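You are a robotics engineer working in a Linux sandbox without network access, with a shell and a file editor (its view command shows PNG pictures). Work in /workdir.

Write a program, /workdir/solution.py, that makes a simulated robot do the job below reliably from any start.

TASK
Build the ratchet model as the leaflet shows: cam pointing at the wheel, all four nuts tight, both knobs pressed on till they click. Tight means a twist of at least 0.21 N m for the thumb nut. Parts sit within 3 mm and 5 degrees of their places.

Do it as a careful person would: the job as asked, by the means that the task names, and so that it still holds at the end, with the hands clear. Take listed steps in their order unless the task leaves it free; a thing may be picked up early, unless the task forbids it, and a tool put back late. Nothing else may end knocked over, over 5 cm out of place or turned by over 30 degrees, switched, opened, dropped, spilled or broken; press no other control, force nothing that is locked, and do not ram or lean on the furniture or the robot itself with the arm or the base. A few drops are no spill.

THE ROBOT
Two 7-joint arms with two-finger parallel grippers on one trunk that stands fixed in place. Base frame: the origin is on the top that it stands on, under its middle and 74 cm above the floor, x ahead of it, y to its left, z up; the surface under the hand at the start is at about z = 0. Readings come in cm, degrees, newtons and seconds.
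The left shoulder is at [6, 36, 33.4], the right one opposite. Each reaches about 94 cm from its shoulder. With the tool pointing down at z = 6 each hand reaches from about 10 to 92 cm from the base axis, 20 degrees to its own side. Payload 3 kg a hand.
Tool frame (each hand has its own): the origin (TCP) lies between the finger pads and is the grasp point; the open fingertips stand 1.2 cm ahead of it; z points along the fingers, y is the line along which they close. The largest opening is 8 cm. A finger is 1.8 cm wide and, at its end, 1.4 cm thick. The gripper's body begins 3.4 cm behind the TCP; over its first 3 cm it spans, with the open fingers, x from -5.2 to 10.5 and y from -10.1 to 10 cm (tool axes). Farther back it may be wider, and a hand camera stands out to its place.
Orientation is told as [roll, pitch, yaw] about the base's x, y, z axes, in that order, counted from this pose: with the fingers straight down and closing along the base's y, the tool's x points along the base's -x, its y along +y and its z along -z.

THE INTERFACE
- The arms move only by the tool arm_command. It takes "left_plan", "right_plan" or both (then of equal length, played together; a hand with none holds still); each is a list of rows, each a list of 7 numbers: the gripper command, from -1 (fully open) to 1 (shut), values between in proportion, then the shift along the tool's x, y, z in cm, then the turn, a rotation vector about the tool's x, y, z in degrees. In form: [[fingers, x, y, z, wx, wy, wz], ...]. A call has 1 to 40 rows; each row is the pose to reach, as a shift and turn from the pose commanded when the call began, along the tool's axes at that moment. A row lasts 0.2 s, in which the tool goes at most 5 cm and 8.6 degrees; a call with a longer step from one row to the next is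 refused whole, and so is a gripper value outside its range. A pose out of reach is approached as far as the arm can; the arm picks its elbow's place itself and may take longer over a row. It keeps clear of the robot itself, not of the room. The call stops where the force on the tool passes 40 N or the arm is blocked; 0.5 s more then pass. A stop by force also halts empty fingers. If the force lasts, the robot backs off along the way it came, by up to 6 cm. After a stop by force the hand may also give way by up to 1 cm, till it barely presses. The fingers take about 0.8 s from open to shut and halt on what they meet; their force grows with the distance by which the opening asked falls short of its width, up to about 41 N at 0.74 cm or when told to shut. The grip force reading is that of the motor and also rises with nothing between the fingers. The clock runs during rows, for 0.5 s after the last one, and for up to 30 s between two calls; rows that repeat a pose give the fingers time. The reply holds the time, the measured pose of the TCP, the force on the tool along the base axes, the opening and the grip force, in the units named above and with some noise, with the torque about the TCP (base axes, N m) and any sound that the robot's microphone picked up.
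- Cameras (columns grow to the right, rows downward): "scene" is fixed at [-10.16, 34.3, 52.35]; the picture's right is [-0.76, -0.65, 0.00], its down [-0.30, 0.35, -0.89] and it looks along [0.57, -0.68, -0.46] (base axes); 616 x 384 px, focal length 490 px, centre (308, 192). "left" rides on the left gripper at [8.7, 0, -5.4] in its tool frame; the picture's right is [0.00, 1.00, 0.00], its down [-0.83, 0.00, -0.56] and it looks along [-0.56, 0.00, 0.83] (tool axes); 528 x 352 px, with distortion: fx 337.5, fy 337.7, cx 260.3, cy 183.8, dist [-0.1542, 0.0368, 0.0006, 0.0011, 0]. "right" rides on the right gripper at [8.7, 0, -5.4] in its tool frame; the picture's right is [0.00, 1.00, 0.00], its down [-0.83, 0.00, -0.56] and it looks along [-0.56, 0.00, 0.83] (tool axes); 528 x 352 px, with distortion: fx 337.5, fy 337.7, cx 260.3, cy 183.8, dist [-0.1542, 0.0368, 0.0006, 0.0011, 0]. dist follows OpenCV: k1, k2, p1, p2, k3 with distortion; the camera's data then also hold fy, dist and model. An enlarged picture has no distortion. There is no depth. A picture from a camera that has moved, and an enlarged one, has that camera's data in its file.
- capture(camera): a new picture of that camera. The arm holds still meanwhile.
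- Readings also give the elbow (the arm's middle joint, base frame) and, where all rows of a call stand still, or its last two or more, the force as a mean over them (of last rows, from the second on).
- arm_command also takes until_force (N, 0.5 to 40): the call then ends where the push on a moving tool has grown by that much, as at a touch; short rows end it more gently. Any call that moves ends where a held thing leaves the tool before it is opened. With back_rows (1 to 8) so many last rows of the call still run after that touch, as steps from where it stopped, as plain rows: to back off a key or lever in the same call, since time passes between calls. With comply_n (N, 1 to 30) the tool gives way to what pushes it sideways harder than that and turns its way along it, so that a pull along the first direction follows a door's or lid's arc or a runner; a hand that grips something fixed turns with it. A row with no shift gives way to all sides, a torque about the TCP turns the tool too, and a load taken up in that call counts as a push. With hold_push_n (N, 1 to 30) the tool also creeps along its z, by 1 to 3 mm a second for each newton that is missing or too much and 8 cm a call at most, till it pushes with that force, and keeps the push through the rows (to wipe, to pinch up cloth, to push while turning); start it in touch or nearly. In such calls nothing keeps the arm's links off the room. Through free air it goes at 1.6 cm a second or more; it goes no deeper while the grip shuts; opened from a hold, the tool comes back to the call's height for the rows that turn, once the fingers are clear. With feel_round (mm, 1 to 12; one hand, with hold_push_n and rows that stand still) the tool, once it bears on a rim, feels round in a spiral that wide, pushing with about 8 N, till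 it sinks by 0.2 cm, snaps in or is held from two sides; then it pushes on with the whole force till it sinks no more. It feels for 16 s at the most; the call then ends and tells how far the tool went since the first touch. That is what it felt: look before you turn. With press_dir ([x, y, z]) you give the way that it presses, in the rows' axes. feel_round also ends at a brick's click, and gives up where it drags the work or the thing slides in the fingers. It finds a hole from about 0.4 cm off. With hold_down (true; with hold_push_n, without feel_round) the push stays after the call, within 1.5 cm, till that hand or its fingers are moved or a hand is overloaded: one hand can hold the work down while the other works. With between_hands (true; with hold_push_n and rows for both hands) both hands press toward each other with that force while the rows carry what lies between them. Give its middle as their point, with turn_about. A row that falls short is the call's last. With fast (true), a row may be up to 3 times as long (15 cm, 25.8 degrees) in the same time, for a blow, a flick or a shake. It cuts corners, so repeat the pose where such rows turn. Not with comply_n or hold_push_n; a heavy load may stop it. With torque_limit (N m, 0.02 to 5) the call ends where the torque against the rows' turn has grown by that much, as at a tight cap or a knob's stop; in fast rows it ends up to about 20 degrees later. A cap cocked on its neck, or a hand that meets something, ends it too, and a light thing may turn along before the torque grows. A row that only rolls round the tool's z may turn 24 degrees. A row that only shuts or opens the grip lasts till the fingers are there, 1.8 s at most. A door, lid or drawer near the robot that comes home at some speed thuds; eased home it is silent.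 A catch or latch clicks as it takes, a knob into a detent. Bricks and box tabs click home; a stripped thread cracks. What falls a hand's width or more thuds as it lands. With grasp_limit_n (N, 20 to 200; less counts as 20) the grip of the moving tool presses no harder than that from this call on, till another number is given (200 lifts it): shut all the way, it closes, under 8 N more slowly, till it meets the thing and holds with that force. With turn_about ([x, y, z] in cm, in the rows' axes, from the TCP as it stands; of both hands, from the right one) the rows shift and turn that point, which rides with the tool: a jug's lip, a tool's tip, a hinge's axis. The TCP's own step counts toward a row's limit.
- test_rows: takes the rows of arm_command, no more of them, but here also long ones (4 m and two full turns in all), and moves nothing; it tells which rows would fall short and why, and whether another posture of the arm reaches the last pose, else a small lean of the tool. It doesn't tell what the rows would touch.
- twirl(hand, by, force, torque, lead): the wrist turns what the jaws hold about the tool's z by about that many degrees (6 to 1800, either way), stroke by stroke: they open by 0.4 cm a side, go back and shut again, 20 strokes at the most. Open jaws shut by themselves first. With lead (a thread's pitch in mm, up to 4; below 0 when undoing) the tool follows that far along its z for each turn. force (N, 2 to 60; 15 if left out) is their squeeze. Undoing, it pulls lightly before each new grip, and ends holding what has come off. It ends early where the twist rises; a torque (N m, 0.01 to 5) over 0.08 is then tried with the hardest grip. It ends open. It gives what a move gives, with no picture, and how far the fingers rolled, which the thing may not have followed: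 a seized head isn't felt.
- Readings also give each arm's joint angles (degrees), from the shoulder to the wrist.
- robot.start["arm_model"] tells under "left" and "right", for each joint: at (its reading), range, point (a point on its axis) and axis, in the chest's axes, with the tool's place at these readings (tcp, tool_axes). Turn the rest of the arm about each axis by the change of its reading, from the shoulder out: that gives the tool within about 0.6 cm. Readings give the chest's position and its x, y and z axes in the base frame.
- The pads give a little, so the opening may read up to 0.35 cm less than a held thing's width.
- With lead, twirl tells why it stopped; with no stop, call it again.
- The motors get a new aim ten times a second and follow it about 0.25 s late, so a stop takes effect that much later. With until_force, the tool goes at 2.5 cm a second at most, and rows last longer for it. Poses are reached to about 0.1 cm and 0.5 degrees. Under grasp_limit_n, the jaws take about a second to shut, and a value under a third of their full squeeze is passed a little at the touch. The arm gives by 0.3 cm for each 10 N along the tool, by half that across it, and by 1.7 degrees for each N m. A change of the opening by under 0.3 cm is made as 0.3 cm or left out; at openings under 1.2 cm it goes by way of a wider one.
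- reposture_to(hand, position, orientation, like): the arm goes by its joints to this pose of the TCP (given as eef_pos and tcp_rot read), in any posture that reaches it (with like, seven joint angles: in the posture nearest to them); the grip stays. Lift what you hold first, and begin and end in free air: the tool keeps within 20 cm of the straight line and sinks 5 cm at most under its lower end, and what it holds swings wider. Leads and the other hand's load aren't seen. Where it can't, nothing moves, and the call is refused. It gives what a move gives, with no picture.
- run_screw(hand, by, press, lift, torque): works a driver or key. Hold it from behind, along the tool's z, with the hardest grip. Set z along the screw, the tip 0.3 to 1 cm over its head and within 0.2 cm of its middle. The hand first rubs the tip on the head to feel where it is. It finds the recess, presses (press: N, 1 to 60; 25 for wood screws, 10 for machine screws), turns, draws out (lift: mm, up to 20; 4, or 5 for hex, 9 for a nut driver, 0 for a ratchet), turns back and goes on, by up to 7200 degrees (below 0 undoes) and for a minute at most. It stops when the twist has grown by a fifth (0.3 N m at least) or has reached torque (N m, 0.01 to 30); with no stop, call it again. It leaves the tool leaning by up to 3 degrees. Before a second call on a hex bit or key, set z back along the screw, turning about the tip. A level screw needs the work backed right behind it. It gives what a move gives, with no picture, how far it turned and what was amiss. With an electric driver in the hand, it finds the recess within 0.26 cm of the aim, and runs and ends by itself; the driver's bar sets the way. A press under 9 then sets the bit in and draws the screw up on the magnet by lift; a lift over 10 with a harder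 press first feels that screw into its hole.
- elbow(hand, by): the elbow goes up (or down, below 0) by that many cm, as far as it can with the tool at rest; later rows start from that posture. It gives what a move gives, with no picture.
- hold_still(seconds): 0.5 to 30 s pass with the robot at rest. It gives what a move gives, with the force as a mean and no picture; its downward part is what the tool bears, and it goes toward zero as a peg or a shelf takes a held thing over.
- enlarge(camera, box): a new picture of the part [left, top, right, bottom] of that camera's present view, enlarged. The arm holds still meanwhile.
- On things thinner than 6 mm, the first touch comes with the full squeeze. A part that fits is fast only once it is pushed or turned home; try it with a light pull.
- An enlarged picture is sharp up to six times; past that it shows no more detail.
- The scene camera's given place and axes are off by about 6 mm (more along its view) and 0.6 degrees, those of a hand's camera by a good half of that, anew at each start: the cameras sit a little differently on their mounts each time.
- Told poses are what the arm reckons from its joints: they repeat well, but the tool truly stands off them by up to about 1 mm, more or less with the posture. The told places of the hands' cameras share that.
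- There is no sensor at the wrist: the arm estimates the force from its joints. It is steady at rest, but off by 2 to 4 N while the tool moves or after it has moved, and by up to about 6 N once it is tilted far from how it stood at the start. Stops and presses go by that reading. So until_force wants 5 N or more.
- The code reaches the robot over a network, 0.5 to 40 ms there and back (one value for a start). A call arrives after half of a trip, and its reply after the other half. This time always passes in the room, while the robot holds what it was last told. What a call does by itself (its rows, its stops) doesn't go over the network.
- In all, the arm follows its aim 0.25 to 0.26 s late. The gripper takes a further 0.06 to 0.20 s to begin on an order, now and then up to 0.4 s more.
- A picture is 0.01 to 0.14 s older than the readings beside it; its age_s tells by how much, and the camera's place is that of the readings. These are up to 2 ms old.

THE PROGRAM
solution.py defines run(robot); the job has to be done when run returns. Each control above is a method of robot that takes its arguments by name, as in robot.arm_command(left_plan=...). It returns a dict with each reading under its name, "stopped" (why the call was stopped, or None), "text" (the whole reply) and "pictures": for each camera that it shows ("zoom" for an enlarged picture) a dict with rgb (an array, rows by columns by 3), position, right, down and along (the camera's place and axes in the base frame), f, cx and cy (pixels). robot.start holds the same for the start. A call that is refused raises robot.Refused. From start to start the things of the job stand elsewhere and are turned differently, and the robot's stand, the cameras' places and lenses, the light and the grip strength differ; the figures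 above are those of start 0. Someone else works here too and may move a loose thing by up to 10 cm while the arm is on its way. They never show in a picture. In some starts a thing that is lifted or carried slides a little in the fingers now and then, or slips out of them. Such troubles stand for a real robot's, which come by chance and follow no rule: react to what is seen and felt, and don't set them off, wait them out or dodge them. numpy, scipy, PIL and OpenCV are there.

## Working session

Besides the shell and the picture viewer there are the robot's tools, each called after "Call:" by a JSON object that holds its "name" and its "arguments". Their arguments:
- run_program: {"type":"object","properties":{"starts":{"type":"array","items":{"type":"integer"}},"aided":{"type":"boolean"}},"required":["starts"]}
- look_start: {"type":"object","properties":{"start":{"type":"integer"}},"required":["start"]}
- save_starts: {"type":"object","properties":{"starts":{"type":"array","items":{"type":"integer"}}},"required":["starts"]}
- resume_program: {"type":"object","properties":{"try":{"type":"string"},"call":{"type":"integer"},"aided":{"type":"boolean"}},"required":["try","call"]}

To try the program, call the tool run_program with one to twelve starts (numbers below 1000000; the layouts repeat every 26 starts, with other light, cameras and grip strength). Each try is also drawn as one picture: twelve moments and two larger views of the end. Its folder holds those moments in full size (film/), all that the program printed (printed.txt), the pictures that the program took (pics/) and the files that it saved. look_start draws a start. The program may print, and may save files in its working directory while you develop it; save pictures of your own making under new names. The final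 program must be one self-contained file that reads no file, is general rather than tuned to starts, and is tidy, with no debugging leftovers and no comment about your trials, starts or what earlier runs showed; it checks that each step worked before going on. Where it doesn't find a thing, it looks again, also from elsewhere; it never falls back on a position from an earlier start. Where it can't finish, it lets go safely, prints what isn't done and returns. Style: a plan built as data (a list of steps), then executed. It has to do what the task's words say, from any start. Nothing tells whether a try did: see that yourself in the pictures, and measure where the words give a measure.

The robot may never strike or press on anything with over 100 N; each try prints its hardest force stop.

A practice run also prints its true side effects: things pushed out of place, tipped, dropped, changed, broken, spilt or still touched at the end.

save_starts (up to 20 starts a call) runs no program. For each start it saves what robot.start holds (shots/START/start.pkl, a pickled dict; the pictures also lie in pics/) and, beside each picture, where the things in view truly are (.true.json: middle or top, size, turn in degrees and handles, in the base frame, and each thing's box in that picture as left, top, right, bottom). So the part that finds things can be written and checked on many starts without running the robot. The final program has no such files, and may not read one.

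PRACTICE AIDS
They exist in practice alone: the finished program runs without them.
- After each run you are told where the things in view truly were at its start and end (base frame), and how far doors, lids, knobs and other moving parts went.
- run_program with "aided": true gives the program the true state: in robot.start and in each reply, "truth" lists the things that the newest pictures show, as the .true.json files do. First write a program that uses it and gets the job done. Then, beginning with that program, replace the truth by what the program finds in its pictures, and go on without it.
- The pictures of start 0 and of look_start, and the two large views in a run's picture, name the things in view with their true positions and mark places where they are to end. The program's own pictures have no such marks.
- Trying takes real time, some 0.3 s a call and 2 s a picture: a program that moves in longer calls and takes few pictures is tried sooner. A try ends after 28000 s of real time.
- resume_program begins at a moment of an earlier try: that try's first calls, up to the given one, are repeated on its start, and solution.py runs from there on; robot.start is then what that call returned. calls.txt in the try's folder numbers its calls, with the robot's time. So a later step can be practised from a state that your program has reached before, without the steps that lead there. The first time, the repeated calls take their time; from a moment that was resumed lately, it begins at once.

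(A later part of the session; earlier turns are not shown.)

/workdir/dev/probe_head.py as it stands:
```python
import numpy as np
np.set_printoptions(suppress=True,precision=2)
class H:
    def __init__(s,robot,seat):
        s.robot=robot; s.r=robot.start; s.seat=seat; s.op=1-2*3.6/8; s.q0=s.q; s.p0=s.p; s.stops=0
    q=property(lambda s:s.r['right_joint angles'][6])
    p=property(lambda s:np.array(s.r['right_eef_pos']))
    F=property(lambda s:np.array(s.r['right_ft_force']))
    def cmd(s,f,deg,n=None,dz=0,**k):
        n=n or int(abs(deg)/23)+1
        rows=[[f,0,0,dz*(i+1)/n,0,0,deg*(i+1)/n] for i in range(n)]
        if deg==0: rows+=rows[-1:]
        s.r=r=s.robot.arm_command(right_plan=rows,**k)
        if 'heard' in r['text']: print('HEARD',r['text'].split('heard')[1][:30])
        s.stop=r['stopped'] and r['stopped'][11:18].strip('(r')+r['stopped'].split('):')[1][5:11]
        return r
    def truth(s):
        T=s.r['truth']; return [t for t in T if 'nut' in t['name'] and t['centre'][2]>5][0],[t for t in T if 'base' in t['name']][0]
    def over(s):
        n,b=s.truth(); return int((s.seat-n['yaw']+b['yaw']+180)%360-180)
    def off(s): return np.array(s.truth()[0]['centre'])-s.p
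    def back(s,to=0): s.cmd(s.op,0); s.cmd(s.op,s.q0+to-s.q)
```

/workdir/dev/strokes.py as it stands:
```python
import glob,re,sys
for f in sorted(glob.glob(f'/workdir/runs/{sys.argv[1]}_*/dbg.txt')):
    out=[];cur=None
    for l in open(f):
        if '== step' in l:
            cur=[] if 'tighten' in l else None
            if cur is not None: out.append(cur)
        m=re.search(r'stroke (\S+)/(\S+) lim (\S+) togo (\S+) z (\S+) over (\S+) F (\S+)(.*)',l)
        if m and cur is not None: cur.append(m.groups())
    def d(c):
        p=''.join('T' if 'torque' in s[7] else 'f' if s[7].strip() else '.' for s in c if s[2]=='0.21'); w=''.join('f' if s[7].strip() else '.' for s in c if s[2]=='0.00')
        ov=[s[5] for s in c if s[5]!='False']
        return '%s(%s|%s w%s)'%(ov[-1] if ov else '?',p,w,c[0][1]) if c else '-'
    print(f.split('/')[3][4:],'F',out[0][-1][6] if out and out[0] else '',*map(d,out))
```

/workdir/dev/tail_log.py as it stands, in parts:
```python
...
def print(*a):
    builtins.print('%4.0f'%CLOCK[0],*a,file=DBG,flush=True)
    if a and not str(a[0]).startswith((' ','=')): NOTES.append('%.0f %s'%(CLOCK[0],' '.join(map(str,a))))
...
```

```bash
cd /workdir; wc -l src/*.py; grep -n "def tighten" src/*.py; f=$(grep -l "def tighten" src/*.py); awk '/def tighten/{p=1} p{print NR": "$0; n++} n>110{exit}' $f; python3 dev/strokes.py 088
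```

```text
   115 src/1_basics.py
   183 src/2_parts.py
    75 src/3_room.py
   413 src/4_arm.py
   155 src/5_views.py
   253 src/6_fitting.py
   122 src/6_fitting_b.py
   306 src/7_scene.py
   368 src/8_planner.py
   627 src/9_job.py
  2617 total
src/9_job.py:429:    def tighten(self, place):
429:     def tighten(self, place):
430:         """Screw a nut down stroke by stroke until it takes the twist asked for, and then wring it further."""
431:         nut = self.seated(place)
432:         planner = Planner(self.room, nut)
433:         options = [(option, arm) for arm in self.arms if (option := planner.sweep(arm))]
434:         if not options:
435:             raise Trouble("there is no room to turn the nut")
436:         (_, approach, widest), arm = min(options, key=lambda pair: pair[0][0] + 25 * self.arms.index(pair[1]))
437:         grip = inverse(nut.frame) @ approach.tool
438:         self.come_over(arm, approach)
439:         self.measure_base([arm.camera.wide()])
440:         if not self.descend(approach, nut.frame @ grip):
441:             raise Astray(self.base, "is in the hand's way")
442: 
443:         def to_go():
444:             return max(nut.seat[2, 3] - place.seat[2, 3], 0) / THREAD_LEAD
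445: 
446:         def stroke(degrees, **guards):
447:             """Grip the nut, turn it, let go and turn back; tells why the turn was stopped, if it was."""
448:             arm.move(nut.frame @ grip, step=0.3)
449:             start, degrees = arm.joints[6], min(degrees, widest)
450:             arm.set_fingers(0)
451:             if abs(arm.width - NUT.width) > 0.4:
452:                 raise Astray(self.base, "has no nut between the fingers")
453:             stopped = arm.roll(degrees, 0.1 + min(to_go(), degrees) * THREAD_LEAD, **guards)["stopped"]
454:             arm.set_fingers(approach.opening)
455:             turned = arm.joints[6] - start if stopped else degrees
456:             if DEBUG: STROKE(self, arm, nut, degrees, guards.get('torque_limit', 0), turned, to_go(), stopped)
457:             nut.seat = raised(nut.seat, -min(to_go(), max(turned, 20)) * THREAD_LEAD)
458:             self.scene.move_base(self.base.frame)
459:             arm.roll(start - arm.joints[6], -0.1)
460:             return stopped or ""
461: 
462:         while to_go() > 40:
463:             stroke(to_go(), torque_limit=0.8)
464:         held = itertools.accumulate("torque" in stroke(SHORT_STROKE, torque_limit=TIGHT) for _ in range(24))
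465:         if 3 not in held:
466:             raise Trouble("the nut does not come tight")
467:         # a stroke that is stopped recoils and may ease the nut, so the last ones have to run to their end
468:         wrung = 0
469:         for _ in range(20):
470:             wrung = wrung / 2 if stroke(SHORT_STROKE) else wrung + min(SHORT_STROKE, widest)
471:             if wrung >= 3 * SHORT_STROKE:
472:                 break
473:         else:
474:             raise Trouble("the hand is stopped again and again")
475:         arm.rise_to(approach.height)
476:         arm.set_fingers(OPEN)
477:         error = self.measure_seated(nut)
478:         if error[2] > 0.15:
479:             nut.seat = raised(nut.seat, error[2])
480:             raise Trouble("the nut is not down on the cover")
481: 
482:     def press(self, place):
483:         """Press a knob down its shaft with shut fingers until it clicks."""
484:         knob = self.seated(place)
485:         grips = [raised(grip_for(knob.kind, 0, lean), knob.kind.height - knob.kind.tips) for lean in LEANS[:5]]
486:         arm, approach, touch = self.come_to(knob, grips, 0, 3.0)
487:         arm.move(raised(touch, 0.5), until_force=10)
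488:         for force in (28, 33):
489:             clicks = arm.clicks
490:             arm.move(raised(touch, -1.8), step=0.08, until_force=force)
491:             knob.clicked |= arm.clicks > clicks
492:             if DEBUG: print('   pressed', knob.clicked, arm.force, (arm.tool - touch)[:3, 3].round(2), 'lean %.0f' % (180 - tilt_of(touch)))
493:             arm.move(raised(touch, 0.5))
494:             if knob.clicked:
495:                 break
496:         arm.move(pose(approach.lift) @ touch)
497:         if not knob.clicked:
498:             raise Trouble(f"the {knob.kind.name} did not click")
499:         knob.seat = pose(place.seat[:3, 3], knob.seat[:3, :3])
500: 
501:     def aim(self, cam_place, knob_place):
502:         """See that the cam still points at the wheel; if not, turn it back by its knob."""
503:         cam, knob = self.seated(cam_place), self.seated(knob_place)
504:         for _ in range(7):
505:             self.room.update()
506:             error = self.measure_seated(cam, overhead=True)[5]
507:             if DEBUG: print('   cam off by %.1f' % error)
508:             if abs(error) < 2:
509:                 return
510:             grips = [grip_for(knob.kind, 0, lean) for lean in LEANS[:5]]
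511:             arm, approach, hold = self.come_to(knob, grips, knob.kind.width + 0.8, 4.0)
512:             if not self.descend(approach, hold):
513:                 raise Astray(self.base, "is in the hand's way")
514:             arm.set_fingers(0)
515:             arm.move(nudged(arm.tool, (0, 0, 0, 0, 0, -np.clip(error, -50, 50)), knob.frame))
516:             arm.set_fingers(approach.opening)
517:             arm.shift(approach.lift)
518:             arm.set_fingers(OPEN)
519:         raise Trouble("the cam does not point at the wheel")
520: 
521:     def withdraw(self):
522:         self.back_off()
523:         self.room.update()
524:         for arm in (self.arm, self.arm.other):
525:             arm.travel(arm.rest)
526: 
527:     # ------------------------------------------------------------ when something goes wrong
528: 
529:     def back_off(self):
530:         """Let go of what is not carried, rise from the work, and put any load back where it came from."""
531:         arm = self.arm
532:         if not arm.load and arm.fingers == 1 and arm.width > 0.3:
533:             arm.set_fingers(arm.width + 0.7)
534:         with suppress(Trouble):
535:             height = arm.load.frame[2, 3] if arm.load else arm.tool[2, 3] - 2
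536:             if height < CARRY_HEIGHT:
537:                 arm.shift((0, 0, CARRY_HEIGHT - height))
538:         return [self.set_down(self.origin)] if arm.load else []
539: 
start100 F 30.3 12(TTT|... w308) 12(TTT|... w290) 12(TTT|... w305) ?(TTT|... w302)
start101 F 26.2 16(TTT|... w296) 14(TT.T|... w284) ?(TTT|... w305) 18(TTT|... w302)
start102 F 27.9 28(T.TT|... w308) 37(T.TTTT...T|.fffff.fffff.ff.ffff... w302) 29(T.T..fT|.ff... w296) ?(TTT|... w308)
start103 F 27.3 ?(TTT|... w112) 24(T..TT|... w299) 13(TTT|... w308) 14(TTT|... w305)
start104 F 44.7 38(TTT|fff... w296) 31(TTT|... w296) 25(TTT|..ff.f... w296) ?(TTT|.f... w296)
start105 F 31.6 35(TTT|... w114) 33(TTT|... w299) ?(TTT|.ffff.f... w290) 26(TTT|... w293)
start106 F 27.3 41(TTT|... w296) 25(TTT|... w305) 33(.TTT|... w302) ?(TTT|... w293)
start107 F 29.4 14(TTT|... w308) 12(TTT|... w308) 14(T.....TT|... w287) 16(TTT|f... w290)
start108 F 32.8 28(TTT|... w299) ?(TTT|... w296) 21(TTT|... w284) 23(TTT|... w305)
start109 F 
start110 F 24.0 25(TTT|... w296) 34(TTT|... w299) 26(TTT|... w296) ?(TTT|.f... w308)
start7 F 28.7 33(.TTTTTT|.ff.fff... w305) 24(TTT|... w293) 28(TTT|... w305) ?(TTT|... w305)
```

```bash
cd /workdir; grep -n "" runs/088_start100/calls.txt | sed -n '545,580p' | cut -c1-170; grep -n "stroke" runs/088_start100/dbg.txt | head -24 | cut -c1-150
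```

```text
545:545 675.2 s arm_command
546:546 676.3 s arm_command
547:547 677.5 s arm_command
548:548 678.8 s arm_command
549:549 679.7 s arm_command
550:550 680.6 s arm_command
551:551 681.7 s arm_command
552:552 683.1 s arm_command
553:553 684.2 s arm_command
554:554 685.1 s arm_command
555:555 686.1 s arm_command
556:556 687.2 s arm_command
557:557 688.7 s arm_command
558:558 690.4 s arm_command
559:559 691.7 s arm_command
560:560 692.6 s arm_command
561:561 693.7 s arm_command
562:562 695.1 s arm_command
563:563 696.3 s arm_command
564:564 697.6 s arm_command
565:565 698.5 s arm_command
566:566 699.6 s arm_command
567:567 700.9 s arm_command
568:568 702.4 s arm_command
569:569 703.7 s arm_command
570:570 704.8 s arm_command
571:571 706.4 s arm_command
572:572 706.4 s enlarge
573:573 706.4 s enlarge
574:574 707.6 s hold_still
575:575 713.2 s reposture_to
576:576 714.5 s arm_command
577:577 715.5 s hold_still
578:578 715.5 s enlarge
579:579 716.7 s arm_command
580:580 720.6 s arm_command
233: 603    stroke 308/308 lim 0.80 togo 2131 z 7.3 over -52 F 30.1 
234: 613    stroke 308/308 lim 0.80 togo 1823 z 7.2 over -103 F 30.5 
235: 624    stroke 308/308 lim 0.80 togo 1515 z 7.1 over -154 F 30.5 
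236: 634    stroke 308/308 lim 0.80 togo 1207 z 7.0 over 154 F 30.4 
237: 644    stroke 308/308 lim 0.80 togo 899 z 6.9 over 102 F 30.0 
238: 655    stroke 308/308 lim 0.80 togo 591 z 6.8 over 50 F 30.1 
239: 665    stroke 283/283 lim 0.80 togo 283 z 6.7 over -26 F 29.8 
242: 673    stroke 74/90 lim 0.21 togo 0 z 6.6 over 9 F 29.5 stopped in row 4 (right hand): the torque grew by the amount asked; the commanded pose is
245: 679    stroke 41/90 lim 0.21 togo 0 z 6.6 over 3 F 30.1 stopped in row 3 (right hand): the torque grew by the amount asked; the commanded pose is
248: 684    stroke 36/90 lim 0.21 togo 0 z 6.6 over 9 F 29.7 stopped in row 3 (right hand): the torque grew by the amount asked; the commanded pose is
249: 690    stroke 90/90 lim 0.00 togo 0 z 6.6 over 9 F 29.7 
250: 696    stroke 90/90 lim 0.00 togo 0 z 6.6 over 11 F 29.8 
251: 702    stroke 90/90 lim 0.00 togo 0 z 6.6 over 12 F 30.3 
272: 770    stroke 290/290 lim 0.80 togo 2131 z 7.3 over -70 F 29.9 
273: 781    stroke 290/290 lim 0.80 togo 1841 z 7.2 over -139 F 30.2 
274: 791    stroke 290/290 lim 0.80 togo 1551 z 7.1 over 151 F 29.8 
275: 801    stroke 290/290 lim 0.80 togo 1261 z 7.0 over 81 F 29.7 
276: 812    stroke 290/290 lim 0.80 togo 971 z 6.9 over 11 F 30.5 
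277: 823    stroke 290/290 lim 0.80 togo 681 z 6.8 over -59 F 30.6 
278: 833    stroke 290/290 lim 0.80 togo 391 z 6.7 over -129 F 30.2 
279: 842    stroke 101/101 lim 0.80 togo 101 z 6.7 over -28 F 29.9 
282: 849    stroke 55/90 lim 0.21 togo 0 z 6.6 over 10 F 30.3 stopped in row 4 (right hand): the torque grew by the amount asked; the commanded pose i
285: 854    stroke 1/90 lim 0.21 togo 0 z 6.6 over -5 F 29.8 stopped in row 2 (right hand): the torque grew by the amount asked; the commanded pose is
288: 860    stroke 22/90 lim 0.21 togo 0 z 6.6 over 9 F 30.0 stopped in row 3 (right hand): the torque grew by the amount asked; the commanded pose is
```

```bash
cd /workdir; grep -n "NUT" src/1_basics.py src/2_parts.py | head; grep -n "def roll" -A16 src/4_arm.py; cat > dev/p100.py <<'EOF'
def run(robot):
    h=H(robot,0); n,b=h.truth(); h.seat=n['yaw']-b['yaw']+12
    print('over',h.over(),'q',h.q,'w',h.r['right_grip_width'],h.off())
    def tq(): 
        r=robot.hold_still(seconds=0.5); h.r=r; return round(r['right_torque'][2],3)
    def stroke(tag,deg,n=None,dz=0,**k):
        h.cmd(1,0); t0=tq(); h.cmd(1,deg,n,dz,**k); st=h.stop; t1=tq(); o1=h.over(); h.cmd(h.op,0)
        print(tag,deg,'over',o1,h.over(),'tq',t0,t1,st); h.cmd(h.op,h.q0-h.q,dz=-dz)
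    for i in range(3): stroke('plain',90,dz=0.1)
    for i in range(3): stroke('long',280,dz=0.1)
    for i in range(3): stroke('long0',280)
    for i in range(2): stroke('fastflag',280,n=5,fast=True)
    for i in range(2): stroke('slow',200,n=40)
    for i in range(2):
        r=robot.twirl(hand='right',by=90,force=60,torque=0.5); h.r=r; print('twirl',h.over(),r['text'][:200].replace('\n',' '))
EOF
cat dev/probe_head.py dev/p100.py > solution.py
```

```text
src/2_parts.py:148:NUT = Kind("thumb nut", "bronze", (disc(1.39, 0.54, 1.46), disc(0.8, 0, 0.54), bore(0.44, 1.45), bore(0.44, 0)),
src/2_parts.py:154:KINDS = (BASE, GREEN_PAWL, RED_PAWL, CAM, YELLOW_KNOB, PURPLE_KNOB, COVER, BUSH, NUT, WHEEL, BLOCK, SPACER)
398:    def roll(self, degrees, advance=0.0, **guards):
399-        """Turn the tool about its own axis, and shift it along that axis."""
400-        count = int(abs(degrees) / 23) + 1
401-        return self.play(np.linspace(0, (0, 0, advance, 0, 0, degrees), count + 1)[1:], **guards)
402-
403-    def spin(self, degrees):
404-        """Turn the last joint alone."""
405-        joints = self.joints + np.eye(7)[6] * degrees
406-        self.swing(self.joints, joints)
407-
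408-    def set_fingers(self, opening):
409-        self.fingers = float(1 - 2 * np.clip(opening / OPEN, 0, 1))
410-        return self.play(np.zeros((2, 6)))
411-
412-    def settle(self):
413-        return self.call("hold_still", seconds=0.5)
```

Call:
{"name": "resume_program", "arguments": {"try": "088_start100", "call": 569, "aided": true}}

```text
start 100: the program crashed; ended at 791 s after 57 calls; force stops 0; side effects: rm nut1 is still touched; picture: runs/089_start100/film.png
truly, at the start (base frame, cm): ratchet model base middle [34.9, -12.0, 3.7], turned -93.0 degrees; wide bronze bush middle [12.2, -5.7, 0.5], turned -155.0 degrees; toothed ratchet wheel middle [13.2, 18.7, 2.5], turned -144.0 degrees; green model pawl middle [44.8, -44.7, 1.1], turned -78.0 degrees; red model pawl middle [23.8, -27.7, 1.1], turned 21.0 degrees; yellow selector cam middle [26.2, 16.4, 2.9], turned 168.0 degrees; black spring block middle [15.4, -16.0, 1.1], turned -122.0 degrees; black spring block middle [22.0, -13.5, 1.1], turned -25.0 degrees; cover spacer middle [49.7, -46.8, 1.9], turned 180.0 degrees; cover spacer middle [57.1, -41.3, 1.9], turned 3.0 degrees; cover spacer middle [38.3, -28.2, 1.9], turned -49.0 degrees; cover spacer middle [44.2, -37.4, 1.9], turned 9.0 degrees; clear model cover middle [43.8, 14.2, 1.2], turned -90.0 degrees; thumb nut middle [31.8, -32.4, 0.8], turned -101.0 degrees; thumb nut middle [44.9, -32.8, 0.8], turned -89.0 degrees; thumb nut middle [37.2, -41.0, 0.8], turned -57.0 degrees
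truly, at the end (base frame, cm): ratchet model base middle [34.8, -12.0, 3.7], turned -94.0 degrees; toothed ratchet wheel middle [35.1, -8.3, 5.1], turned -89.0 degrees; green model pawl middle [37.6, -14.8, 2.7], turned -95.0 degrees; red model pawl middle [31.6, -14.4, 2.7], turned -94.0 degrees; yellow selector cam middle [34.6, -14.5, 4.5], turned -93.0 degrees; black spring block middle [29.9, -13.5, 2.7], turned 86.0 degrees; black spring block middle [39.4, -14.2, 2.7], turned -94.0 degrees; cover spacer middle [41.4, -3.5, 3.5], turned 142.0 degrees; cover spacer middle [29.5, -2.7, 3.5], turned -140.0 degrees; cover spacer middle [40.1, -21.4, 3.5], turned 53.0 degrees; cover spacer middle [28.2, -20.5, 3.5], turned -28.0 degrees; clear model cover middle [34.7, -12.1, 6.6], turned -94.0 degrees; thumb nut middle [31.8, -32.4, 0.8], turned -101.0 degrees; thumb nut middle [40.1, -21.4, 6.6], turned 28.0 degrees; thumb nut middle [37.2, -41.0, 0.8], turned -57.0 degrees; thumb nut middle [31.5, -45.4, 0.8], turned -56.0 degrees
over 12 q -197.7 w 3.6 [-0.1  -0.29 -1.02]
plain 90 over 12 12 tq -0.13 0.09 None
plain 90 over 12 12 tq 0.12 0.27 None
plain 90 over 13 12 tq 0.14 0.12 None
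long 280 over 13 13 tq -0.13 0.04 None
long 280 over 14 14 tq 0.07 0.0 None
long 280 over 14 14 tq -0.12 0.05 None
long0 280 over 15 15 tq 0.02 0.11 None
long0 280 over 15 15 tq 0.04 0.21 None
long0 280 over 16 16 tq 0.22 0.15 None
Traceback (most recent call last):
  File "solution.py", line 34, in run
    for i in range(2): stroke('fastflag',280,n=5,fast=True)
                       ~~~~~~^^^^^^^^^^^^^^^^^^^^^^^^^^^^^^
  File "solution.py", line 29, in stroke
    h.cmd(1,0); t0=tq(); h.cmd(1,deg,n,dz,**k); st=h.stop; t1=tq(); o1=h.over(); h.cmd(h.op,0)
                         ~~~~~^^^^^^^^^^^^^^^^
  File "solution.py", line 13, in cmd
    s.r=r=s.robot.arm_command(right_plan=rows,**k)
          ~~~~~~~~~~~~~~~~~~~^^^^^^^^^^^^^^^^^^^^^
Refused: row 1 steps farther than a row can; nothing moved
```

```bash
cd /workdir; cat > dev/p100.py <<'EOF'
def run(robot):
    h=H(robot,0); n,b=h.truth(); h.seat=n['yaw']-b['yaw']+12
    def reset():
        h.cmd(h.op,h.q0+100-h.q); h.cmd(1,0); h.cmd(1,-15); h.cmd(h.op,0); h.cmd(h.op,h.q0-h.q); print(' reset',h.over())
    def shift(v): h.r=robot.arm_command(right_plan=[[h.op,*v,0,0,0]]*2)
    def stroke(tag,deg,n=None,dz=0,shut=True,**k):
        if shut: h.cmd(1,0)
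        h.cmd(1,deg,n,dz,**k); st=h.stop; F=h.F; g=h.r['right_finger_force']; h.cmd(h.op,0)
        print(tag,deg,'over',h.over(),st,g,F); h.cmd(h.op,h.q0-h.q,dz=-dz)
    print(h.r['right_tcp_rot'],h.off())
    for i in range(2):
        r=robot.twirl(hand='right',by=120,force=60,torque=0.5); h.r=r; print('twirl',h.over(),r['stopped'],r['text'][:150].replace('\n',' '))
    h.cmd(h.op,h.q0-h.q); print(h.off())
    for i in range(2): stroke('fastflag',280,n=11,fast=True)
    for i in range(2): stroke('shutturn',280,shut=False)
    reset()
    shift([0,0,0.35])
    for i in range(3): stroke('deep',280)
    reset()
    shift([0,0,-0.8])
    for i in range(3): stroke('shallow',280)
    shift([0,0,0.45])
    reset()
    for i in range(2): stroke('slow',200,n=40)
EOF
cat dev/probe_head.py dev/p100.py > solution.py
```

```text
(no output)
```

Call:
{"name": "resume_program", "arguments": {"try": "088_start100", "call": 569, "aided": true}}

```text
start 100: the program ran to its end; ended at 851 s after 67 calls; force stops 0; side effects: none; picture: runs/090_start100/film.png
truly, at the start (base frame, cm): ratchet model base middle [34.9, -12.0, 3.7], turned -93.0 degrees; wide bronze bush middle [12.2, -5.7, 0.5], turned -155.0 degrees; toothed ratchet wheel middle [13.2, 18.7, 2.5], turned -144.0 degrees; green model pawl middle [44.8, -44.7, 1.1], turned -78.0 degrees; red model pawl middle [23.8, -27.7, 1.1], turned 21.0 degrees; yellow selector cam middle [26.2, 16.4, 2.9], turned 168.0 degrees; black spring block middle [15.4, -16.0, 1.1], turned -122.0 degrees; black spring block middle [22.0, -13.5, 1.1], turned -25.0 degrees; cover spacer middle [49.7, -46.8, 1.9], turned 180.0 degrees; cover spacer middle [57.1, -41.3, 1.9], turned 3.0 degrees; cover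 spacer middle [38.3, -28.2, 1.9], turned -49.0 degrees; cover spacer middle [44.2, -37.4, 1.9], turned 9.0 degrees; clear model cover middle [43.8, 14.2, 1.2], turned -90.0 degrees; thumb nut middle [31.8, -32.4, 0.8], turned -101.0 degrees; thumb nut middle [44.9, -32.8, 0.8], turned -89.0 degrees; thumb nut middle [37.2, -41.0, 0.8], turned -57.0 degrees
truly, at the end (base frame, cm): ratchet model base middle [34.9, -12.1, 3.7], turned -94.0 degrees; toothed ratchet wheel middle [35.1, -8.3, 5.1], turned -90.0 degrees; green model pawl middle [37.7, -14.9, 2.7], turned -95.0 degrees; red model pawl middle [31.7, -14.5, 2.7], turned -94.0 degrees; yellow selector cam middle [34.7, -14.6, 4.5], turned -93.0 degrees; black spring block middle [30.0, -13.6, 2.7], turned 86.0 degrees; black spring block middle [39.5, -14.3, 2.7], turned -94.0 degrees; cover spacer middle [41.5, -3.6, 3.5], turned 142.0 degrees; cover spacer middle [40.2, -21.5, 3.5], turned 52.0 degrees; cover spacer middle [28.2, -20.6, 3.5], turned -28.0 degrees; clear model cover middle [34.7, -12.1, 6.6], turned -94.0 degrees; thumb nut middle [31.8, -32.4, 0.8], turned -101.0 degrees; thumb nut middle [40.2, -21.5, 6.6], turned 23.0 degrees; thumb nut middle [37.2, -41.0, 0.8], turned -57.0 degrees; thumb nut middle [31.5, -45.4, 0.8], turned -56.0 degrees; big purple knob middle [48.2, -5.8, 1.6], turned -85.0 degrees
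[1.1, -0.9, -97.7] [-0.1  -0.29 -1.02]
twirl 12 None clock: 709.7 left_eef_pos: [16.55, 75.04, 56.38] left_tcp_rot: [0.1, 0.0, 29.9] left_ft_force: [-0.4, -0.9, -1.0] left_mean force: [-0.49, -0.94, -1.0
twirl 13 None clock: 718.3 left_eef_pos: [16.54, 75.04, 56.38] left_tcp_rot: [0.1, 0.0, 29.9] left_ft_force: [-0.7, -0.6, -1.6] left_mean force: [-0.61, -0.64, -1.5
[ 0.02 -0.03 -1.13]
fastflag 280 over 15 None 29.8 [-1.3  0.5  1.3]
fastflag 280 over 17 None 30.2 [-1.5  0.9 -0.9]
shutturn 280 over 18 None 30.6 [-2.2 -3.   0.2]
shutturn 280 over 18 None 30.0 [-2.7 -2.9  1.3]
 reset 18
deep 280 over 19 None 30.1 [-1.9 -1.3  0.5]
deep 280 over 19 None 29.9 [-3.1 -2.8 -0.5]
deep 280 over 19 None 29.6 [-2.7 -3.4  1.3]
 reset 19
shallow 280 over 19 None 29.5 [-2.2 -3.3  0.4]
shallow 280 over 20 None 29.4 [-2.6 -2.7  0.4]
shallow 280 over 20 None 30.1 [-1.5 -3.1  1.5]
 reset 20
slow 200 over 21 None 29.9 [ 2.3 -1.8 -1.2]
slow 200 over 21 None 30.3 [ 1.1 -2.7  0.7]
```

```bash
cd /workdir; cat > dev/p100.py <<'EOF'
def run(robot):
    h=H(robot,0); n,b=h.truth(); h.seat=n['yaw']-b['yaw']+12
    def stroke(tag,deg,n=None,dz=0,shut=True,**k):
        t=h.r['clock']
        if shut: h.cmd(1,0)
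        h.cmd(1,deg,n,dz,**k); st=h.stop; F=h.F; g=h.r['right_finger_force']; h.cmd(h.op,0)
        o=h.over(); h.cmd(h.op,h.q0-h.q,dz=-dz); print(tag,deg,'over',o,st,g,round(h.r['clock']-t,1),h.off())
    for i in range(5): stroke('fastflag',280,n=11,fast=True)
    for i in range(4): stroke('fastshort',100,n=4,fast=True)
    for i in range(3): stroke('fastflag',280,n=11,fast=True)
EOF
cat dev/probe_head.py dev/p100.py > solution.py
```

```text
(no output)
```

Call:
{"name": "resume_program", "arguments": {"try": "088_start100", "call": 569, "aided": true}}

```text
start 100: the program ran to its end; ended at 787 s after 48 calls; force stops 1, the hardest at 40 N; side effects: none; picture: runs/091_start100/film.png
truly, at the start (base frame, cm): ratchet model base middle [34.9, -12.0, 3.7], turned -93.0 degrees; wide bronze bush middle [12.2, -5.7, 0.5], turned -155.0 degrees; toothed ratchet wheel middle [13.2, 18.7, 2.5], turned -144.0 degrees; green model pawl middle [44.8, -44.7, 1.1], turned -78.0 degrees; red model pawl middle [23.8, -27.7, 1.1], turned 21.0 degrees; yellow selector cam middle [26.2, 16.4, 2.9], turned 168.0 degrees; black spring block middle [15.4, -16.0, 1.1], turned -122.0 degrees; black spring block middle [22.0, -13.5, 1.1], turned -25.0 degrees; cover spacer middle [49.7, -46.8, 1.9], turned 180.0 degrees; cover spacer middle [57.1, -41.3, 1.9], turned 3.0 degrees; cover spacer middle [38.3, -28.2, 1.9], turned -49.0 degrees; cover spacer middle [44.2, -37.4, 1.9], turned 9.0 degrees; clear model cover middle [43.8, 14.2, 1.2], turned -90.0 degrees; thumb nut middle [31.8, -32.4, 0.8], turned -101.0 degrees; thumb nut middle [44.9, -32.8, 0.8], turned -89.0 degrees; thumb nut middle [37.2, -41.0, 0.8], turned -57.0 degrees
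truly, at the end (base frame, cm): ratchet model base middle [34.8, -12.1, 3.7], turned -94.0 degrees; toothed ratchet wheel middle [35.1, -8.3, 5.1], turned -89.0 degrees; green model pawl middle [37.6, -14.9, 2.7], turned -95.0 degrees; red model pawl middle [31.7, -14.4, 2.7], turned -94.0 degrees; yellow selector cam middle [34.7, -14.5, 4.5], turned -93.0 degrees; black spring block middle [29.9, -13.6, 2.7], turned 86.0 degrees; black spring block middle [39.5, -14.2, 2.7], turned -94.0 degrees; cover spacer middle [41.5, -3.6, 3.5], turned 142.0 degrees; cover spacer middle [40.1, -21.5, 3.5], turned 52.0 degrees; cover spacer middle [28.2, -20.6, 3.5], turned -28.0 degrees; clear model cover middle [34.7, -12.1, 6.6], turned -94.0 degrees; thumb nut middle [31.8, -32.4, 0.8], turned -101.0 degrees; thumb nut middle [40.2, -21.5, 6.6], turned 23.0 degrees; thumb nut middle [37.2, -41.0, 0.8], turned -57.0 degrees; thumb nut middle [31.5, -45.4, 0.8], turned -56.0 degrees; big purple knob middle [48.2, -5.8, 1.6], turned -85.0 degrees
fastflag 280 over 15 None 29.5 8.7 [-0.18 -0.27 -1.01]
fastflag 280 over 16 None 30.0 8.5 [-0.15 -0.44 -0.98]
fastflag 280 over 19 ow 7 force  29.8 5.9 [ 0.05 -0.08 -0.91]
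fastflag 280 over 19 None 30.0 8.2 [ 0.05 -0.08 -0.91]
fastflag 280 over 20 None 29.6 8.2 [-0.05 -0.1  -0.92]
fastshort 100 over 20 None 29.8 5.2 [-0.04 -0.11 -0.95]
fastshort 100 over 20 None 29.7 5.1 [-0.05 -0.17 -0.92]
fastshort 100 over 20 None 30.0 5.4 [-0.03 -0.16 -0.91]
fastshort 100 over 20 None 30.1 5.9 [-0.05 -0.2  -0.91]
fastflag 280 over 20 None 29.3 8.3 [-0.03 -0.2  -0.91]
fastflag 280 over 21 None 29.4 8.1 [-0.05 -0.2  -0.87]
fastflag 280 over 21 None 29.9 8.4 [-0.05 -0.18 -0.91]
```

```bash
cd /workdir; cp dev/final_a.py solution.py; grep -v "^ *[0-9]* *stroke" runs/088_start109/dbg.txt | tail -50 | cut -c1-200
```

```text
 131    44 hover bush [ 8.7   0.51  0.   -1.59] d [-0.01 -0.1   0.   -1.95] 0.98/1.00 T [8.7, 0.5, 0.5] 148.0 t0
 137    45 grasp bush [ 9.02  0.97  0.05 17.85] d [ 0.31  0.46  0.04 17.49] 0.75/0.90 T [8.7, 0.5, 0.5] 148.0 t0
 140    width 2.48 30.8
 145    46 hold bush [ 26.97 -13.14  10.53  32.5 ] d [ 0.    0.24  0.08 -0.16] 0.74/0.71 T [27.0, -13.9, 10.9] -180.0 t0
 145    47 base base [  23.39  -14.54   -0.02 -162.31] d [ 0.06 -0.06 -0.09  0.01] 1.00/0.58 T [23.4, -14.5, 3.7] -162.0 t0
 148    48 hold bush [ 26.99 -12.78   5.17  33.1 ] d [-0.01  0.57  0.07  0.2 ] 0.71/0.87 T [27.0, -14.1, 5.5] -180.0 t0
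 148    49 base base [  23.38  -14.51   -0.   -162.29] d [-0.    0.03  0.02  0.02] 1.00/0.60 T [23.4, -14.5, 3.7] -162.0 t0
 151    down 2.71 [0.5 0.5 1.9]
 152    STOP stopped in row 4 (right hand): the force on the tool passed its limit at 40 N (the readings are from after the
 152    STOP stopped in row 4 (right hand): the force on the tool passed its limit at 40 N (the readings are from after the
 157    50 base base [  23.36  -14.47   -0.02 -162.2 ] d [-0.02  0.04 -0.02  0.09] 1.00/0.53 T [23.4, -14.5, 3.7] -162.0 t0
 157    51 placed bush [ 26.98 -13.31   1.58  32.82] d [0. 0. 0. 0.] 0.00/0.63 T [14.4, -34.3, 1.3] 30.0 t90
 163    52 base base [  23.4   -14.48    0.02 -162.22] d [ 0.04 -0.01  0.04 -0.02] 1.00/1.00 T [23.4, -14.5, 3.7] -162.0 t0
 163    53 placed bush [ 27.02 -13.32   1.62  32.8 ] d [0. 0. 0. 0.] 0.00/0.68 T [14.4, -34.3, 1.3] 30.0 t90
 163 put the bush on the main post: the bush is not in its place
 177    54 inspect bush [ 14.62 -34.7    1.3  -60.17] d [ -0.01  -0.86  -0.7  -60.17] 0.85/1.00 T [14.4, -34.3, 1.3] 30.0 t90
 177   take thumb nut right lean -12 lift [0. 0. 5.] cost 85/12 
 192    55 hover thumb nut [ 22.89 -32.78  -0.01   8.72] d [-0.05 -0.08 -0.01 -6.4 ] 0.99/1.00 T [22.9, -32.8, 0.8] -138.0 t0
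 195    56 grasp thumb nut [ 22.88 -32.74  -0.02  23.51] d [-0.01  0.03 -0.01  8.39] 0.99/1.00 T [22.9, -32.8, 0.8] -138.0 t0
 198    width 2.73 29.5
 202    REF [  -9.   19.   39. -142.  134.  200.   53.] -> [  36.    8.    7. -142.    3.  138. -124.] [36.9 -5.9 12.6] guard 13.8>19.6 w 2.73
 202    REF [  -9.   19.   39. -142.  134.  200.   53.] -> [  15.   13.   22. -142.   70.  169.  -37.] [47.7 -8.4 12.1] guard 13.8>18.0 w 2.73
 222   take spacer right lean 36 lift [ 5.77 -1.66 10.5 ] cost 77/8 
 235    57 hover spacer [ 19.43 -27.35  -0.     3.59] d [-0.12  0.02 -0.    4.68] 0.99/0.64 T [19.5, -27.4, 1.9] -64.0 t0
 240    58 grasp spacer [ 19.4  -27.43   0.     4.85] d [-0.03 -0.09  0.    5.94] 0.94/0.91 T [19.5, -27.4, 1.9] -64.0 t0
 244    width 1.74 30.1
 262 put the bush on the main post: the bush cannot be brought to its place
 279    59 inspect bush [ 14.62 -34.71   1.3  -60.11] d [  0.1   -0.55  -0.7  -60.11] 0.80/1.00 T [14.4, -34.3, 1.3] 30.0 t90
 279 put the bush on the main post: the bush cannot be brought to its place
 297    60 inspect bush [ 14.63 -34.73   1.24 -60.13] d [  0.05  -0.51  -0.76 -60.13] 0.79/1.00 T [14.4, -34.3, 1.3] 30.0 t90
 297 put the bush on the main post: the bush cannot be brought to its place
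 316    61 inspect bush [ 14.66 -34.7    1.35 -60.11] d [  0.    -0.51  -0.65 -60.11] 0.78/1.00 T [14.4, -34.3, 1.3] 30.0 t90
 316 put the bush on the main post: the bush cannot be brought to its place
 333    62 inspect bush [ 14.62 -34.71   1.31 -59.88] d [  0.1   -0.54  -0.69 -59.88] 0.81/1.00 T [14.4, -34.3, 1.3] 30.0 t90
 333 put the bush on the main post: the bush cannot be brought to its place
 352    63 inspect bush [ 14.61 -34.72   1.23 -59.83] d [  0.06  -0.54  -0.77 -59.83] 0.80/1.00 T [14.4, -34.3, 1.3] 30.0 t90
 352 put the bush on the main post: the bush cannot be brought to its place
 370    64 inspect bush [ 14.61 -34.71   1.26 -60.22] d [  0.13  -0.49  -0.74 -60.22] 0.80/1.00 T [14.4, -34.3, 1.3] 30.0 t90
 370 put the bush on the main post: the bush cannot be brought to its place
 389    65 inspect bush [ 14.61 -34.69   1.27 -60.01] d [  0.02  -0.61  -0.73 -60.01] 0.78/1.00 T [14.4, -34.3, 1.3] 30.0 t90
 389 put the bush on the main post: the bush cannot be brought to its place
 407    66 inspect bush [ 14.62 -34.7    1.29 -59.98] d [  0.15  -0.46  -0.71 -59.98] 0.82/1.00 T [14.4, -34.3, 1.3] 30.0 t90
 407 put the bush on the main post: the bush cannot be brought to its place
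 425    67 inspect bush [ 14.61 -34.71   1.23 -60.05] d [  0.2   -0.51  -0.77 -60.05] 0.80/1.00 T [14.4, -34.3, 1.3] 30.0 t90
 425 put the bush on the main post: the bush cannot be brought to its place
 442    68 inspect bush [ 14.65 -34.69   1.31 -59.67] d [  0.22  -0.44  -0.69 -59.67] 0.75/1.00 T [14.4, -34.3, 1.3] 30.0 t90
 442 put the bush on the main post: the bush cannot be brought to its place
 442 GAVE UP 2
 442  rss 346 cpu 114
 442 real 581s
```

```bash
cd /workdir; sed -n 1,330p src/9_job.py
```

```text
# ---------------------------------------------------------------- the work

# where the camera stands and what it looks at: first to find the side wall, then with y counted from that wall
WALL_STATIONS = [((34, -36, 52), (36, -46, 0)), ((38, -32, 56), (38, -54, 0)), ((30, -26, 50), (32, -40, 0))]
STATIONS = [(32, 42, 34, 40), (34, 70, 36, 70), (22, 55, 14, 55), (26, 18, 18, 14), (52, 15, 56, 11)]
IN_HAND = (0.15, 0.02, 0.05, 0, 0, 2)    # with y along the closing line and z up
SLID_IN_HAND = (0.3, 0.02, 0.3, 0.5, 4, 1.5)
ON_SEAT = (0.05, 0.05, 0.5, 0, 0, 10)
HAUL_LIFT = 0.8    # the base slides evenly only while the corner that is drawn is eased off the table
THREAD_LEAD = 0.125 / 360    # cm for each degree
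TIGHT = 0.21    # N m
SHORT_STROKE = 90    # quick enough to wring a nut in the sliding fingers, too short for them to chatter
TRIES, SEARCHES = 12, 3    # for each step


@dataclass
class Place:
    """Where a part belongs on the base."""
    kind: Kind
    seat: np.ndarray    # its pose when it is home
    entry: float        # height of the top of what it goes onto
    rest: float = 0.0   # how high over its seat it stays until it is screwed or pressed home
    beside: tuple = ()  # the places of the parts that can swing and must lie right before it goes on


class Builder:
    """Carries out the steps of the plan."""

    def __init__(self, robot):
        self.room = Room()
        self.scene = Scene(self.room)
        self.arms = [Arm(robot, side, self.room) for side in ("right", "left")]
        self.arms[0].other, self.arms[1].other = self.arms[::-1]
        for arm in self.arms:
            arm.camera = Camera(arm)
        self.arm = self.arms[0]    # the one at work
        self.origin = None         # where its load was taken up
        self.target = np.eye(4)    # the pose that it last set out for
        self.strayed = set()       # the kinds of which a part has been missed at its place

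    @property
    def base(self):
        return self.scene.things(BASE)[0]

    def seated(self, place):
        """The part that has been put in a place, if any."""
        return next((thing for thing in self.scene.things(place.kind)
                     if thing.seat is not None and apart(thing.seat, place.seat) < 1), None)

    # ------------------------------------------------------------ looking

    def clear_up(self):
        """Take both hands from wherever they start to their resting places, high over the table."""
        balls = np.vstack([arm.chain.balls(arm.joints) for arm in self.arms])
        radii = np.tile(BALLS[:, 3], 2) + 2
        near_walls = [(np.array([0.0, 1.0]), -52.0), (np.array([-1.0, 0.0]), -72.0)]
        self.room.walls = [(normal, min(offset, (balls[:, :2] @ normal - radii).min()))
                           for normal, offset in near_walls]
        for arm in self.arms[::-1]:
            if arm.tool[2, 3] < TALLEST + 6:
                arm.move(raised(arm.tool, TALLEST + 6 - arm.tool[2, 3]), until_force=15)
            arm.travel(arm.rest)
        self.room.walls = near_walls

    def survey(self):
        """Find the wall, the fixed things and the parts, and measure the right hand's camera on the base."""
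        scene, camera = self.scene, self.arm.camera
        if not scene.stations:
            self.clear_up()
        self.room.things, scene.sightings = [], []
        for eye, target in WALL_STATIONS:
            views = scene.look_from(camera, eye, target)
            if wall := side_wall(*table_masks(views)[:2]):
                break
        else:
            raise Trouble("the table's edge was not found")
        self.room.walls[0], scene.stations = wall, [views]
        scene.scan(camera, views)
        for x, y, target_x, target_y in STATIONS:
            with suppress(Trouble):
                scene.stations.append(scene.look_from(camera, (x, wall[1] + y, 48), (target_x, wall[1] + target_y, 0)))
                scene.scan(camera, scene.stations[-1])
        scene.chart()
        if not scene.things(BASE):
            scene.search(camera, self.arm.tool[:3, 3], [BASE])
            scene.chart()
        if not scene.things(BASE):
            raise Trouble("the base was not found")
        scene.calibrate(camera)
        scene.chart()
        if scene.missing():
            scene.search(camera, self.arm.tool[:3, 3])
            scene.chart()

    def use(self, arm):
        """Make an arm the working one."""
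        self.room.update([arm.load])
        arm.other.travel(arm.other.rest, tolerance=4)
        self.arm = arm
        if not arm.camera.calibrated:
            self.scene.look_from(arm.camera, (34, -8, 50), (34, -12, 0))
            self.scene.calibrate(arm.camera)

    def close_up(self, thing, margin):
        return self.arm.camera.close(carry(thing.frame, thing.kind.middle), min(thing.kind.reach + margin, 6))

    def measure_base(self, views):
        base, others, slack = self.base, self.scene.others(self.base), (0.5, 0.5, 0.08, 0.1, 0.1, 2)
        match = refine(BASE, base.frame, views, others, slack)
        if match.support < 0.8:
            match = max(match, locate(BASE, base.frame, views, others, 1.0, slack), key=lambda match: match.support)
        if DEBUG: DEBUG('base', views, BASE, base.frame, [match])
        if match.support < 0.6:
            raise Astray(base)
        self.scene.move_base(match.frame)

    def measure_seated(self, thing, overhead=False):
        """See how a part sits on the base; returns how far it is from its seat."""
        overhead |= apart(self.arm.tool, thing.frame) > 14
        if overhead:
            self.scene.look_over(self.arm.camera, carry(thing.frame, thing.kind.middle), height=26)
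        self.measure_base([self.arm.camera.wide()])
        views = [self.close_up(thing, 1.0)] + [self.arm.camera.wide() for _ in range(thing.kind is COVER)]
        others = self.scene.others(thing)
        match = max(refine(thing.kind, thing.frame, views, others, ON_SEAT),
                    locate(thing.kind, thing.frame, views, others, 0.5, ON_SEAT), key=lambda match: match.support)
        match = turned_right(match, views, others)
        if DEBUG: DEBUG('placed', views, thing.kind, thing.frame, [match])
        error = unscrew(inverse(thing.frame) @ match.frame)
        if match.support > (0.68 if thing.proud > 0.6 else 0.45) and match.shown > 0.04 and length(error[:2]) < 0.3:
            return error
        if overhead:
            raise Astray(thing, "is not in its place")
        return self.measure_seated(thing, overhead=True)

    def check_hold(self):
        """See how the load sits in the fingers."""
        arm, thing = self.arm, self.arm.load
        views, axes = [self.close_up(thing, 0.8)], levelled(arm.tool @ upright(0, 0, 0, 90))[:3, :3] @ turn("z", 90)
        match = locate(thing.kind, thing.frame, views, (), 0.3, IN_HAND, (1, 0, 0, 0, 0, 0), axes)
        if match.support < 0.7:
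            slid = locate(thing.kind, thing.frame, views, (), 1.0, SLID_IN_HAND, (1, 0, 1, 0, 1, 0), axes)
            match = slid if slid.support > match.support + 0.3 else match
        if DEBUG: DEBUG('hold', views, thing.kind, thing.frame, [match])
        if match.support > 0.7:
            arm.grip, thing.frame = inverse(arm.tool) @ match.frame, match.frame

    # ------------------------------------------------------------ taking and putting down

    def come_over(self, arm, approach):
        self.use(arm)
        self.target = approach.tool
        arm.travel(approach.hover)
        if not arm.load:
            arm.set_fingers(approach.opening)
        arm.settle()

    def come_to(self, thing, grips, opening, lift):
        """Bring a hand over a part on the base, for the first of some poses in its frame that is in reach."""
        planner = Planner(self.room, thing)
        for grip, arm in itertools.product(grips, self.arms):
            tools = [frame @ grip for frame in turned_round(thing.kind, thing.frame)]
            for approach in planner.approaches(arm, tools, [opening], [(0, lift), (0, lift - 1)]):
                grip = inverse(thing.frame) @ approach.tool
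                self.come_over(arm, approach)
                self.measure_base([arm.camera.wide()])
                return arm, approach, thing.frame @ grip
        raise Trouble(f"the {thing.kind.name} is out of reach")

    def descend(self, approach, tool):
        """Go down from over a pose to it, with empty fingers; tells whether the way was free."""
        arm = self.arm
        arm.move(pose(0.75 * approach.lift) @ tool)
        for force in (8, 9):
            if not arm.move(tool, until_force=force)["stopped"] or arm.tool[2, 3] < tool[2, 3] + 0.2:
                return True
        if DEBUG: print('   blocked', (arm.tool - tool)[:3, 3], arm.force, 'lowest %.2f' % lowest_of_hand(arm.tool))
        arm.failed.append(approach.tool)
        return False

    def take(self, way):
        """Measure a part from above and again from close by, grip it, and lift it."""
        arm, thing, approach, kind = way.arm, way.thing, way.take, way.thing.kind
        grip, others = inverse(thing.frame) @ approach.tool, self.scene.others(thing)

        def note(match):
            turn_matters = kind.closing or thing.toppled
            thing.frame = match.frame if turn_matters else pose(match.frame[:3, 3], thing.frame[:3, :3])

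        self.come_over(arm, approach)
        views = [self.close_up(thing, 1.2)] + [arm.camera.wide() for _ in range(kind is COVER)]
        match = locate(kind, thing.frame, views, others)
        if match.support < 0.75 and thing.frame[2, 3] < 0.3 and not thing.toppled:
            rival = recognise(kind, views, carry(thing.frame, kind.middle), 2, others)
            match = rival if rival and rival.support > match.support + 0.1 else match
        match = turned_right(match, views, others)
        if DEBUG: DEBUG('hover', views, kind, thing.frame, [match])
        if match.support > 0.35:
            note(match)
        elif match.shown > 0.3:
            raise Astray(thing)
        change = unscrew(inverse(approach.tool) @ thing.frame @ grip)
        if length(change[:3]) > 1.2 or length(change[3:]) > 12:
            raise Trouble(f"the {kind.name} stands otherwise than was thought")
        if not self.descend(approach, thing.frame @ grip):
            raise Astray(thing)
        if way.rough and lowest_of_hand(arm.tool) < 0.3:
            arm.shift((0, 0, 0.03 - lowest_of_hand(arm.tool)), step=0.1, until_force=6)
        if not way.rough:
            views.append(self.close_up(thing, 0.6))
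            near = locate(kind, thing.frame, views[-1:], others, 0.3)
            if DEBUG: DEBUG('grasp', views, kind, thing.frame, [near])
            if near.support < 0.3:
                far = locate(kind, thing.frame, views[-1:], others, 1.5)
                if far.support > 0.6 and apart(far.frame, thing.frame) > 0.5:
                    raise Astray(thing)
            start = near.frame if near.support > 0.4 else thing.frame
            match = refine(kind, start, views, others, (0.2, 0.2, 0.1, 0, 0, 2), (0.2, 0.1))
            if match.support > 0.3:
                note(match)
            arm.move(thing.frame @ grip)
        arm.set_fingers(0)
        if DEBUG: print('   width', arm.width, arm.settle()[arm.side + '_finger_force'])
        if arm.width < 0.7 or not (way.rough or -0.8 < arm.width - kind.width < 0.25):
            raise Astray(thing, "is not between the fingers")
        pinched = thing.centre if way.rough else thing.frame[:3, 3]
        thing.frame = pose(arm.tool[:3, 1] * ((arm.tool[:3, 3] - pinched) @ arm.tool[:3, 1])) @ thing.frame
        arm.load, arm.grip = thing, inverse(arm.tool) @ thing.frame
        self.origin = Approach(arm.tool, arm.joints, approach.hover, approach.lift, approach.opening, 0)
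        if arm.shift(approach.lift)["stopped"]:
            raise Trouble(f"the {kind.name} caught on something")

    def set_down(self, approach):
        """Put the load on the table."""
        arm, thing = self.arm, self.arm.load
        self.come_over(arm, approach)
        arm.move(pose(0.15 * approach.lift) @ approach.tool, until_force=10)
        arm.move(raised(approach.tool, 0.6), until_force=10)
        arm.move(raised(approach.tool, -min(0.3, lowest_of_hand(approach.tool) - 0.05)), step=0.3, until_force=7)
        arm.load, thing.frame = None, upright(*thing.frame[:2, 3], 0, yaw_of(thing.frame))
        arm.set_fingers(min(arm.width + 0.8, max(approach.opening, arm.width + 0.5)))
        arm.move(pose(approach.lift) @ approach.tool)
        self.room.update()
        return thing

    def relay(self, way):
        """Move a thing to a free spot on the table."""
        self.take(way)
        thing = self.set_down(way.put)
        if way.rough:
            self.arm.set_fingers(OPEN)
            self.scene.find_again(self.arm.camera, thing)

    def slide_out(self, thing, arm, approach, shift):
        """Draw a thing out of a corner with one fingertip."""
        self.come_over(arm, approach)
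        with suppress(Refusal):
            arm.move(raised(approach.tool, 0.6), until_force=10)
            arm.move(raised(pose(shift) @ approach.tool, 0.6), until_force=10)
            arm.shift((0, 0, -1.1), step=0.15, until_force=6)
        if DEBUG: print('   touch', (arm.tool - pose(shift) @ approach.tool)[:3, 3], arm.force, arm.joints)
        arm.shift((0, 0, -0.2))
        arm.shift(-shift, step=0.4, hold_push_n=8)
        if DEBUG: print('   drawn', (arm.tool - approach.tool)[:3, 3], arm.force, arm.joints)
        arm.rise_to(approach.height)
        self.scene.fallen.add(thing.kind)
        self.scene.find_again(arm.camera, thing)

    def way_to_free(self, thing):
        """A way to take a loose neighbour of a thing to a distance."""
        neighbours = [other for other in self.scene.others(thing) if other.seat is None and other.kind is not BASE
                      and not other.toppled and apart(other.frame, thing.frame) < 11 + other.kind.extent]
        reserved = length(MAP[..., :2] - thing.centre[:2]) < 14
        return first(way for other in sorted(neighbours, key=lambda other: apart(other.frame, thing.frame))
                     for way in Planner(self.room, other).relays(self.arms, None, LEANS, reserved))

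    def fetch(self, place):
        """Take up a part in a hold that will put it in a place, and return that way; a fallen part is seen to first."""
        kind, leans = place.kind, (0,) if place.kind is NUT else LEANS
        for _ in range(10):
            goal = self.base.frame @ place.seat
            if not self.scene.loose(kind):
                self.scene.find(self.arm.camera, kind, goal[:3, 3])
            loose = sorted(self.scene.loose(kind), key=lambda thing: (not thing.toppled, apart(thing.frame, goal)))
            if not loose:
                raise Missing(f"no {kind.name} was found")
            on_base = [thing for thing in loose if thing.frame[2, 3] > 0.3]
            planners = [Planner(self.room, thing) for thing in on_base or loose]
            if loose[0].toppled:
                way = first(Planner(self.room, loose[0]).rightings(self.arms))
            elif way := first(way for planner in planners for way in planner.ways(
                    self.arms, planner.thing.frame, [goal], leans, self.base.centre[:2])):
                self.take(way)
                return way
            else:
                way = first(way for planner in planners for way in planner.relays(self.arms, goal, leans))
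                cramped = not way and not any(planners[0].stops(self.arms, goal, leans))
                if cramped and self.make_room(([place.seat[:2, 3]], 26.0)):
                    continue
            if way := way or self.way_to_free(loose[0]):
                self.relay(way)
            elif slide := first(Planner(self.room, loose[0]).slides(self.arms)):
                self.slide_out(loose[0], *slide)
            else:
                break
        raise Astray(loose[0], "cannot be brought to its place")

    # ------------------------------------------------------------ building

    def make_room(self, need):
        """Draw the base out until some places on it can be worked on; tells whether it was moved."""
        for count in range(8):
            if not crowding(self.room, self.arms, [self.base.frame], need)[0]:
                break
            haul = first(hauls(self.room, self.arms, self.base, need))
            if not haul:
                break
            if not haul.blockers:
                self.draw_base(haul)
            for thing in haul.blockers:
                way = first(Planner(self.room, thing).relays(self.arms, None, LEANS, haul.swept))
                if not way:
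                    raise Trouble(f"the {thing.kind.name} cannot be moved out of the base's way")
                self.relay(way)
        return count > 0

    def draw_base(self, haul):
        """Slide the base along the table by one of its posts, and measure where it ends."""
```

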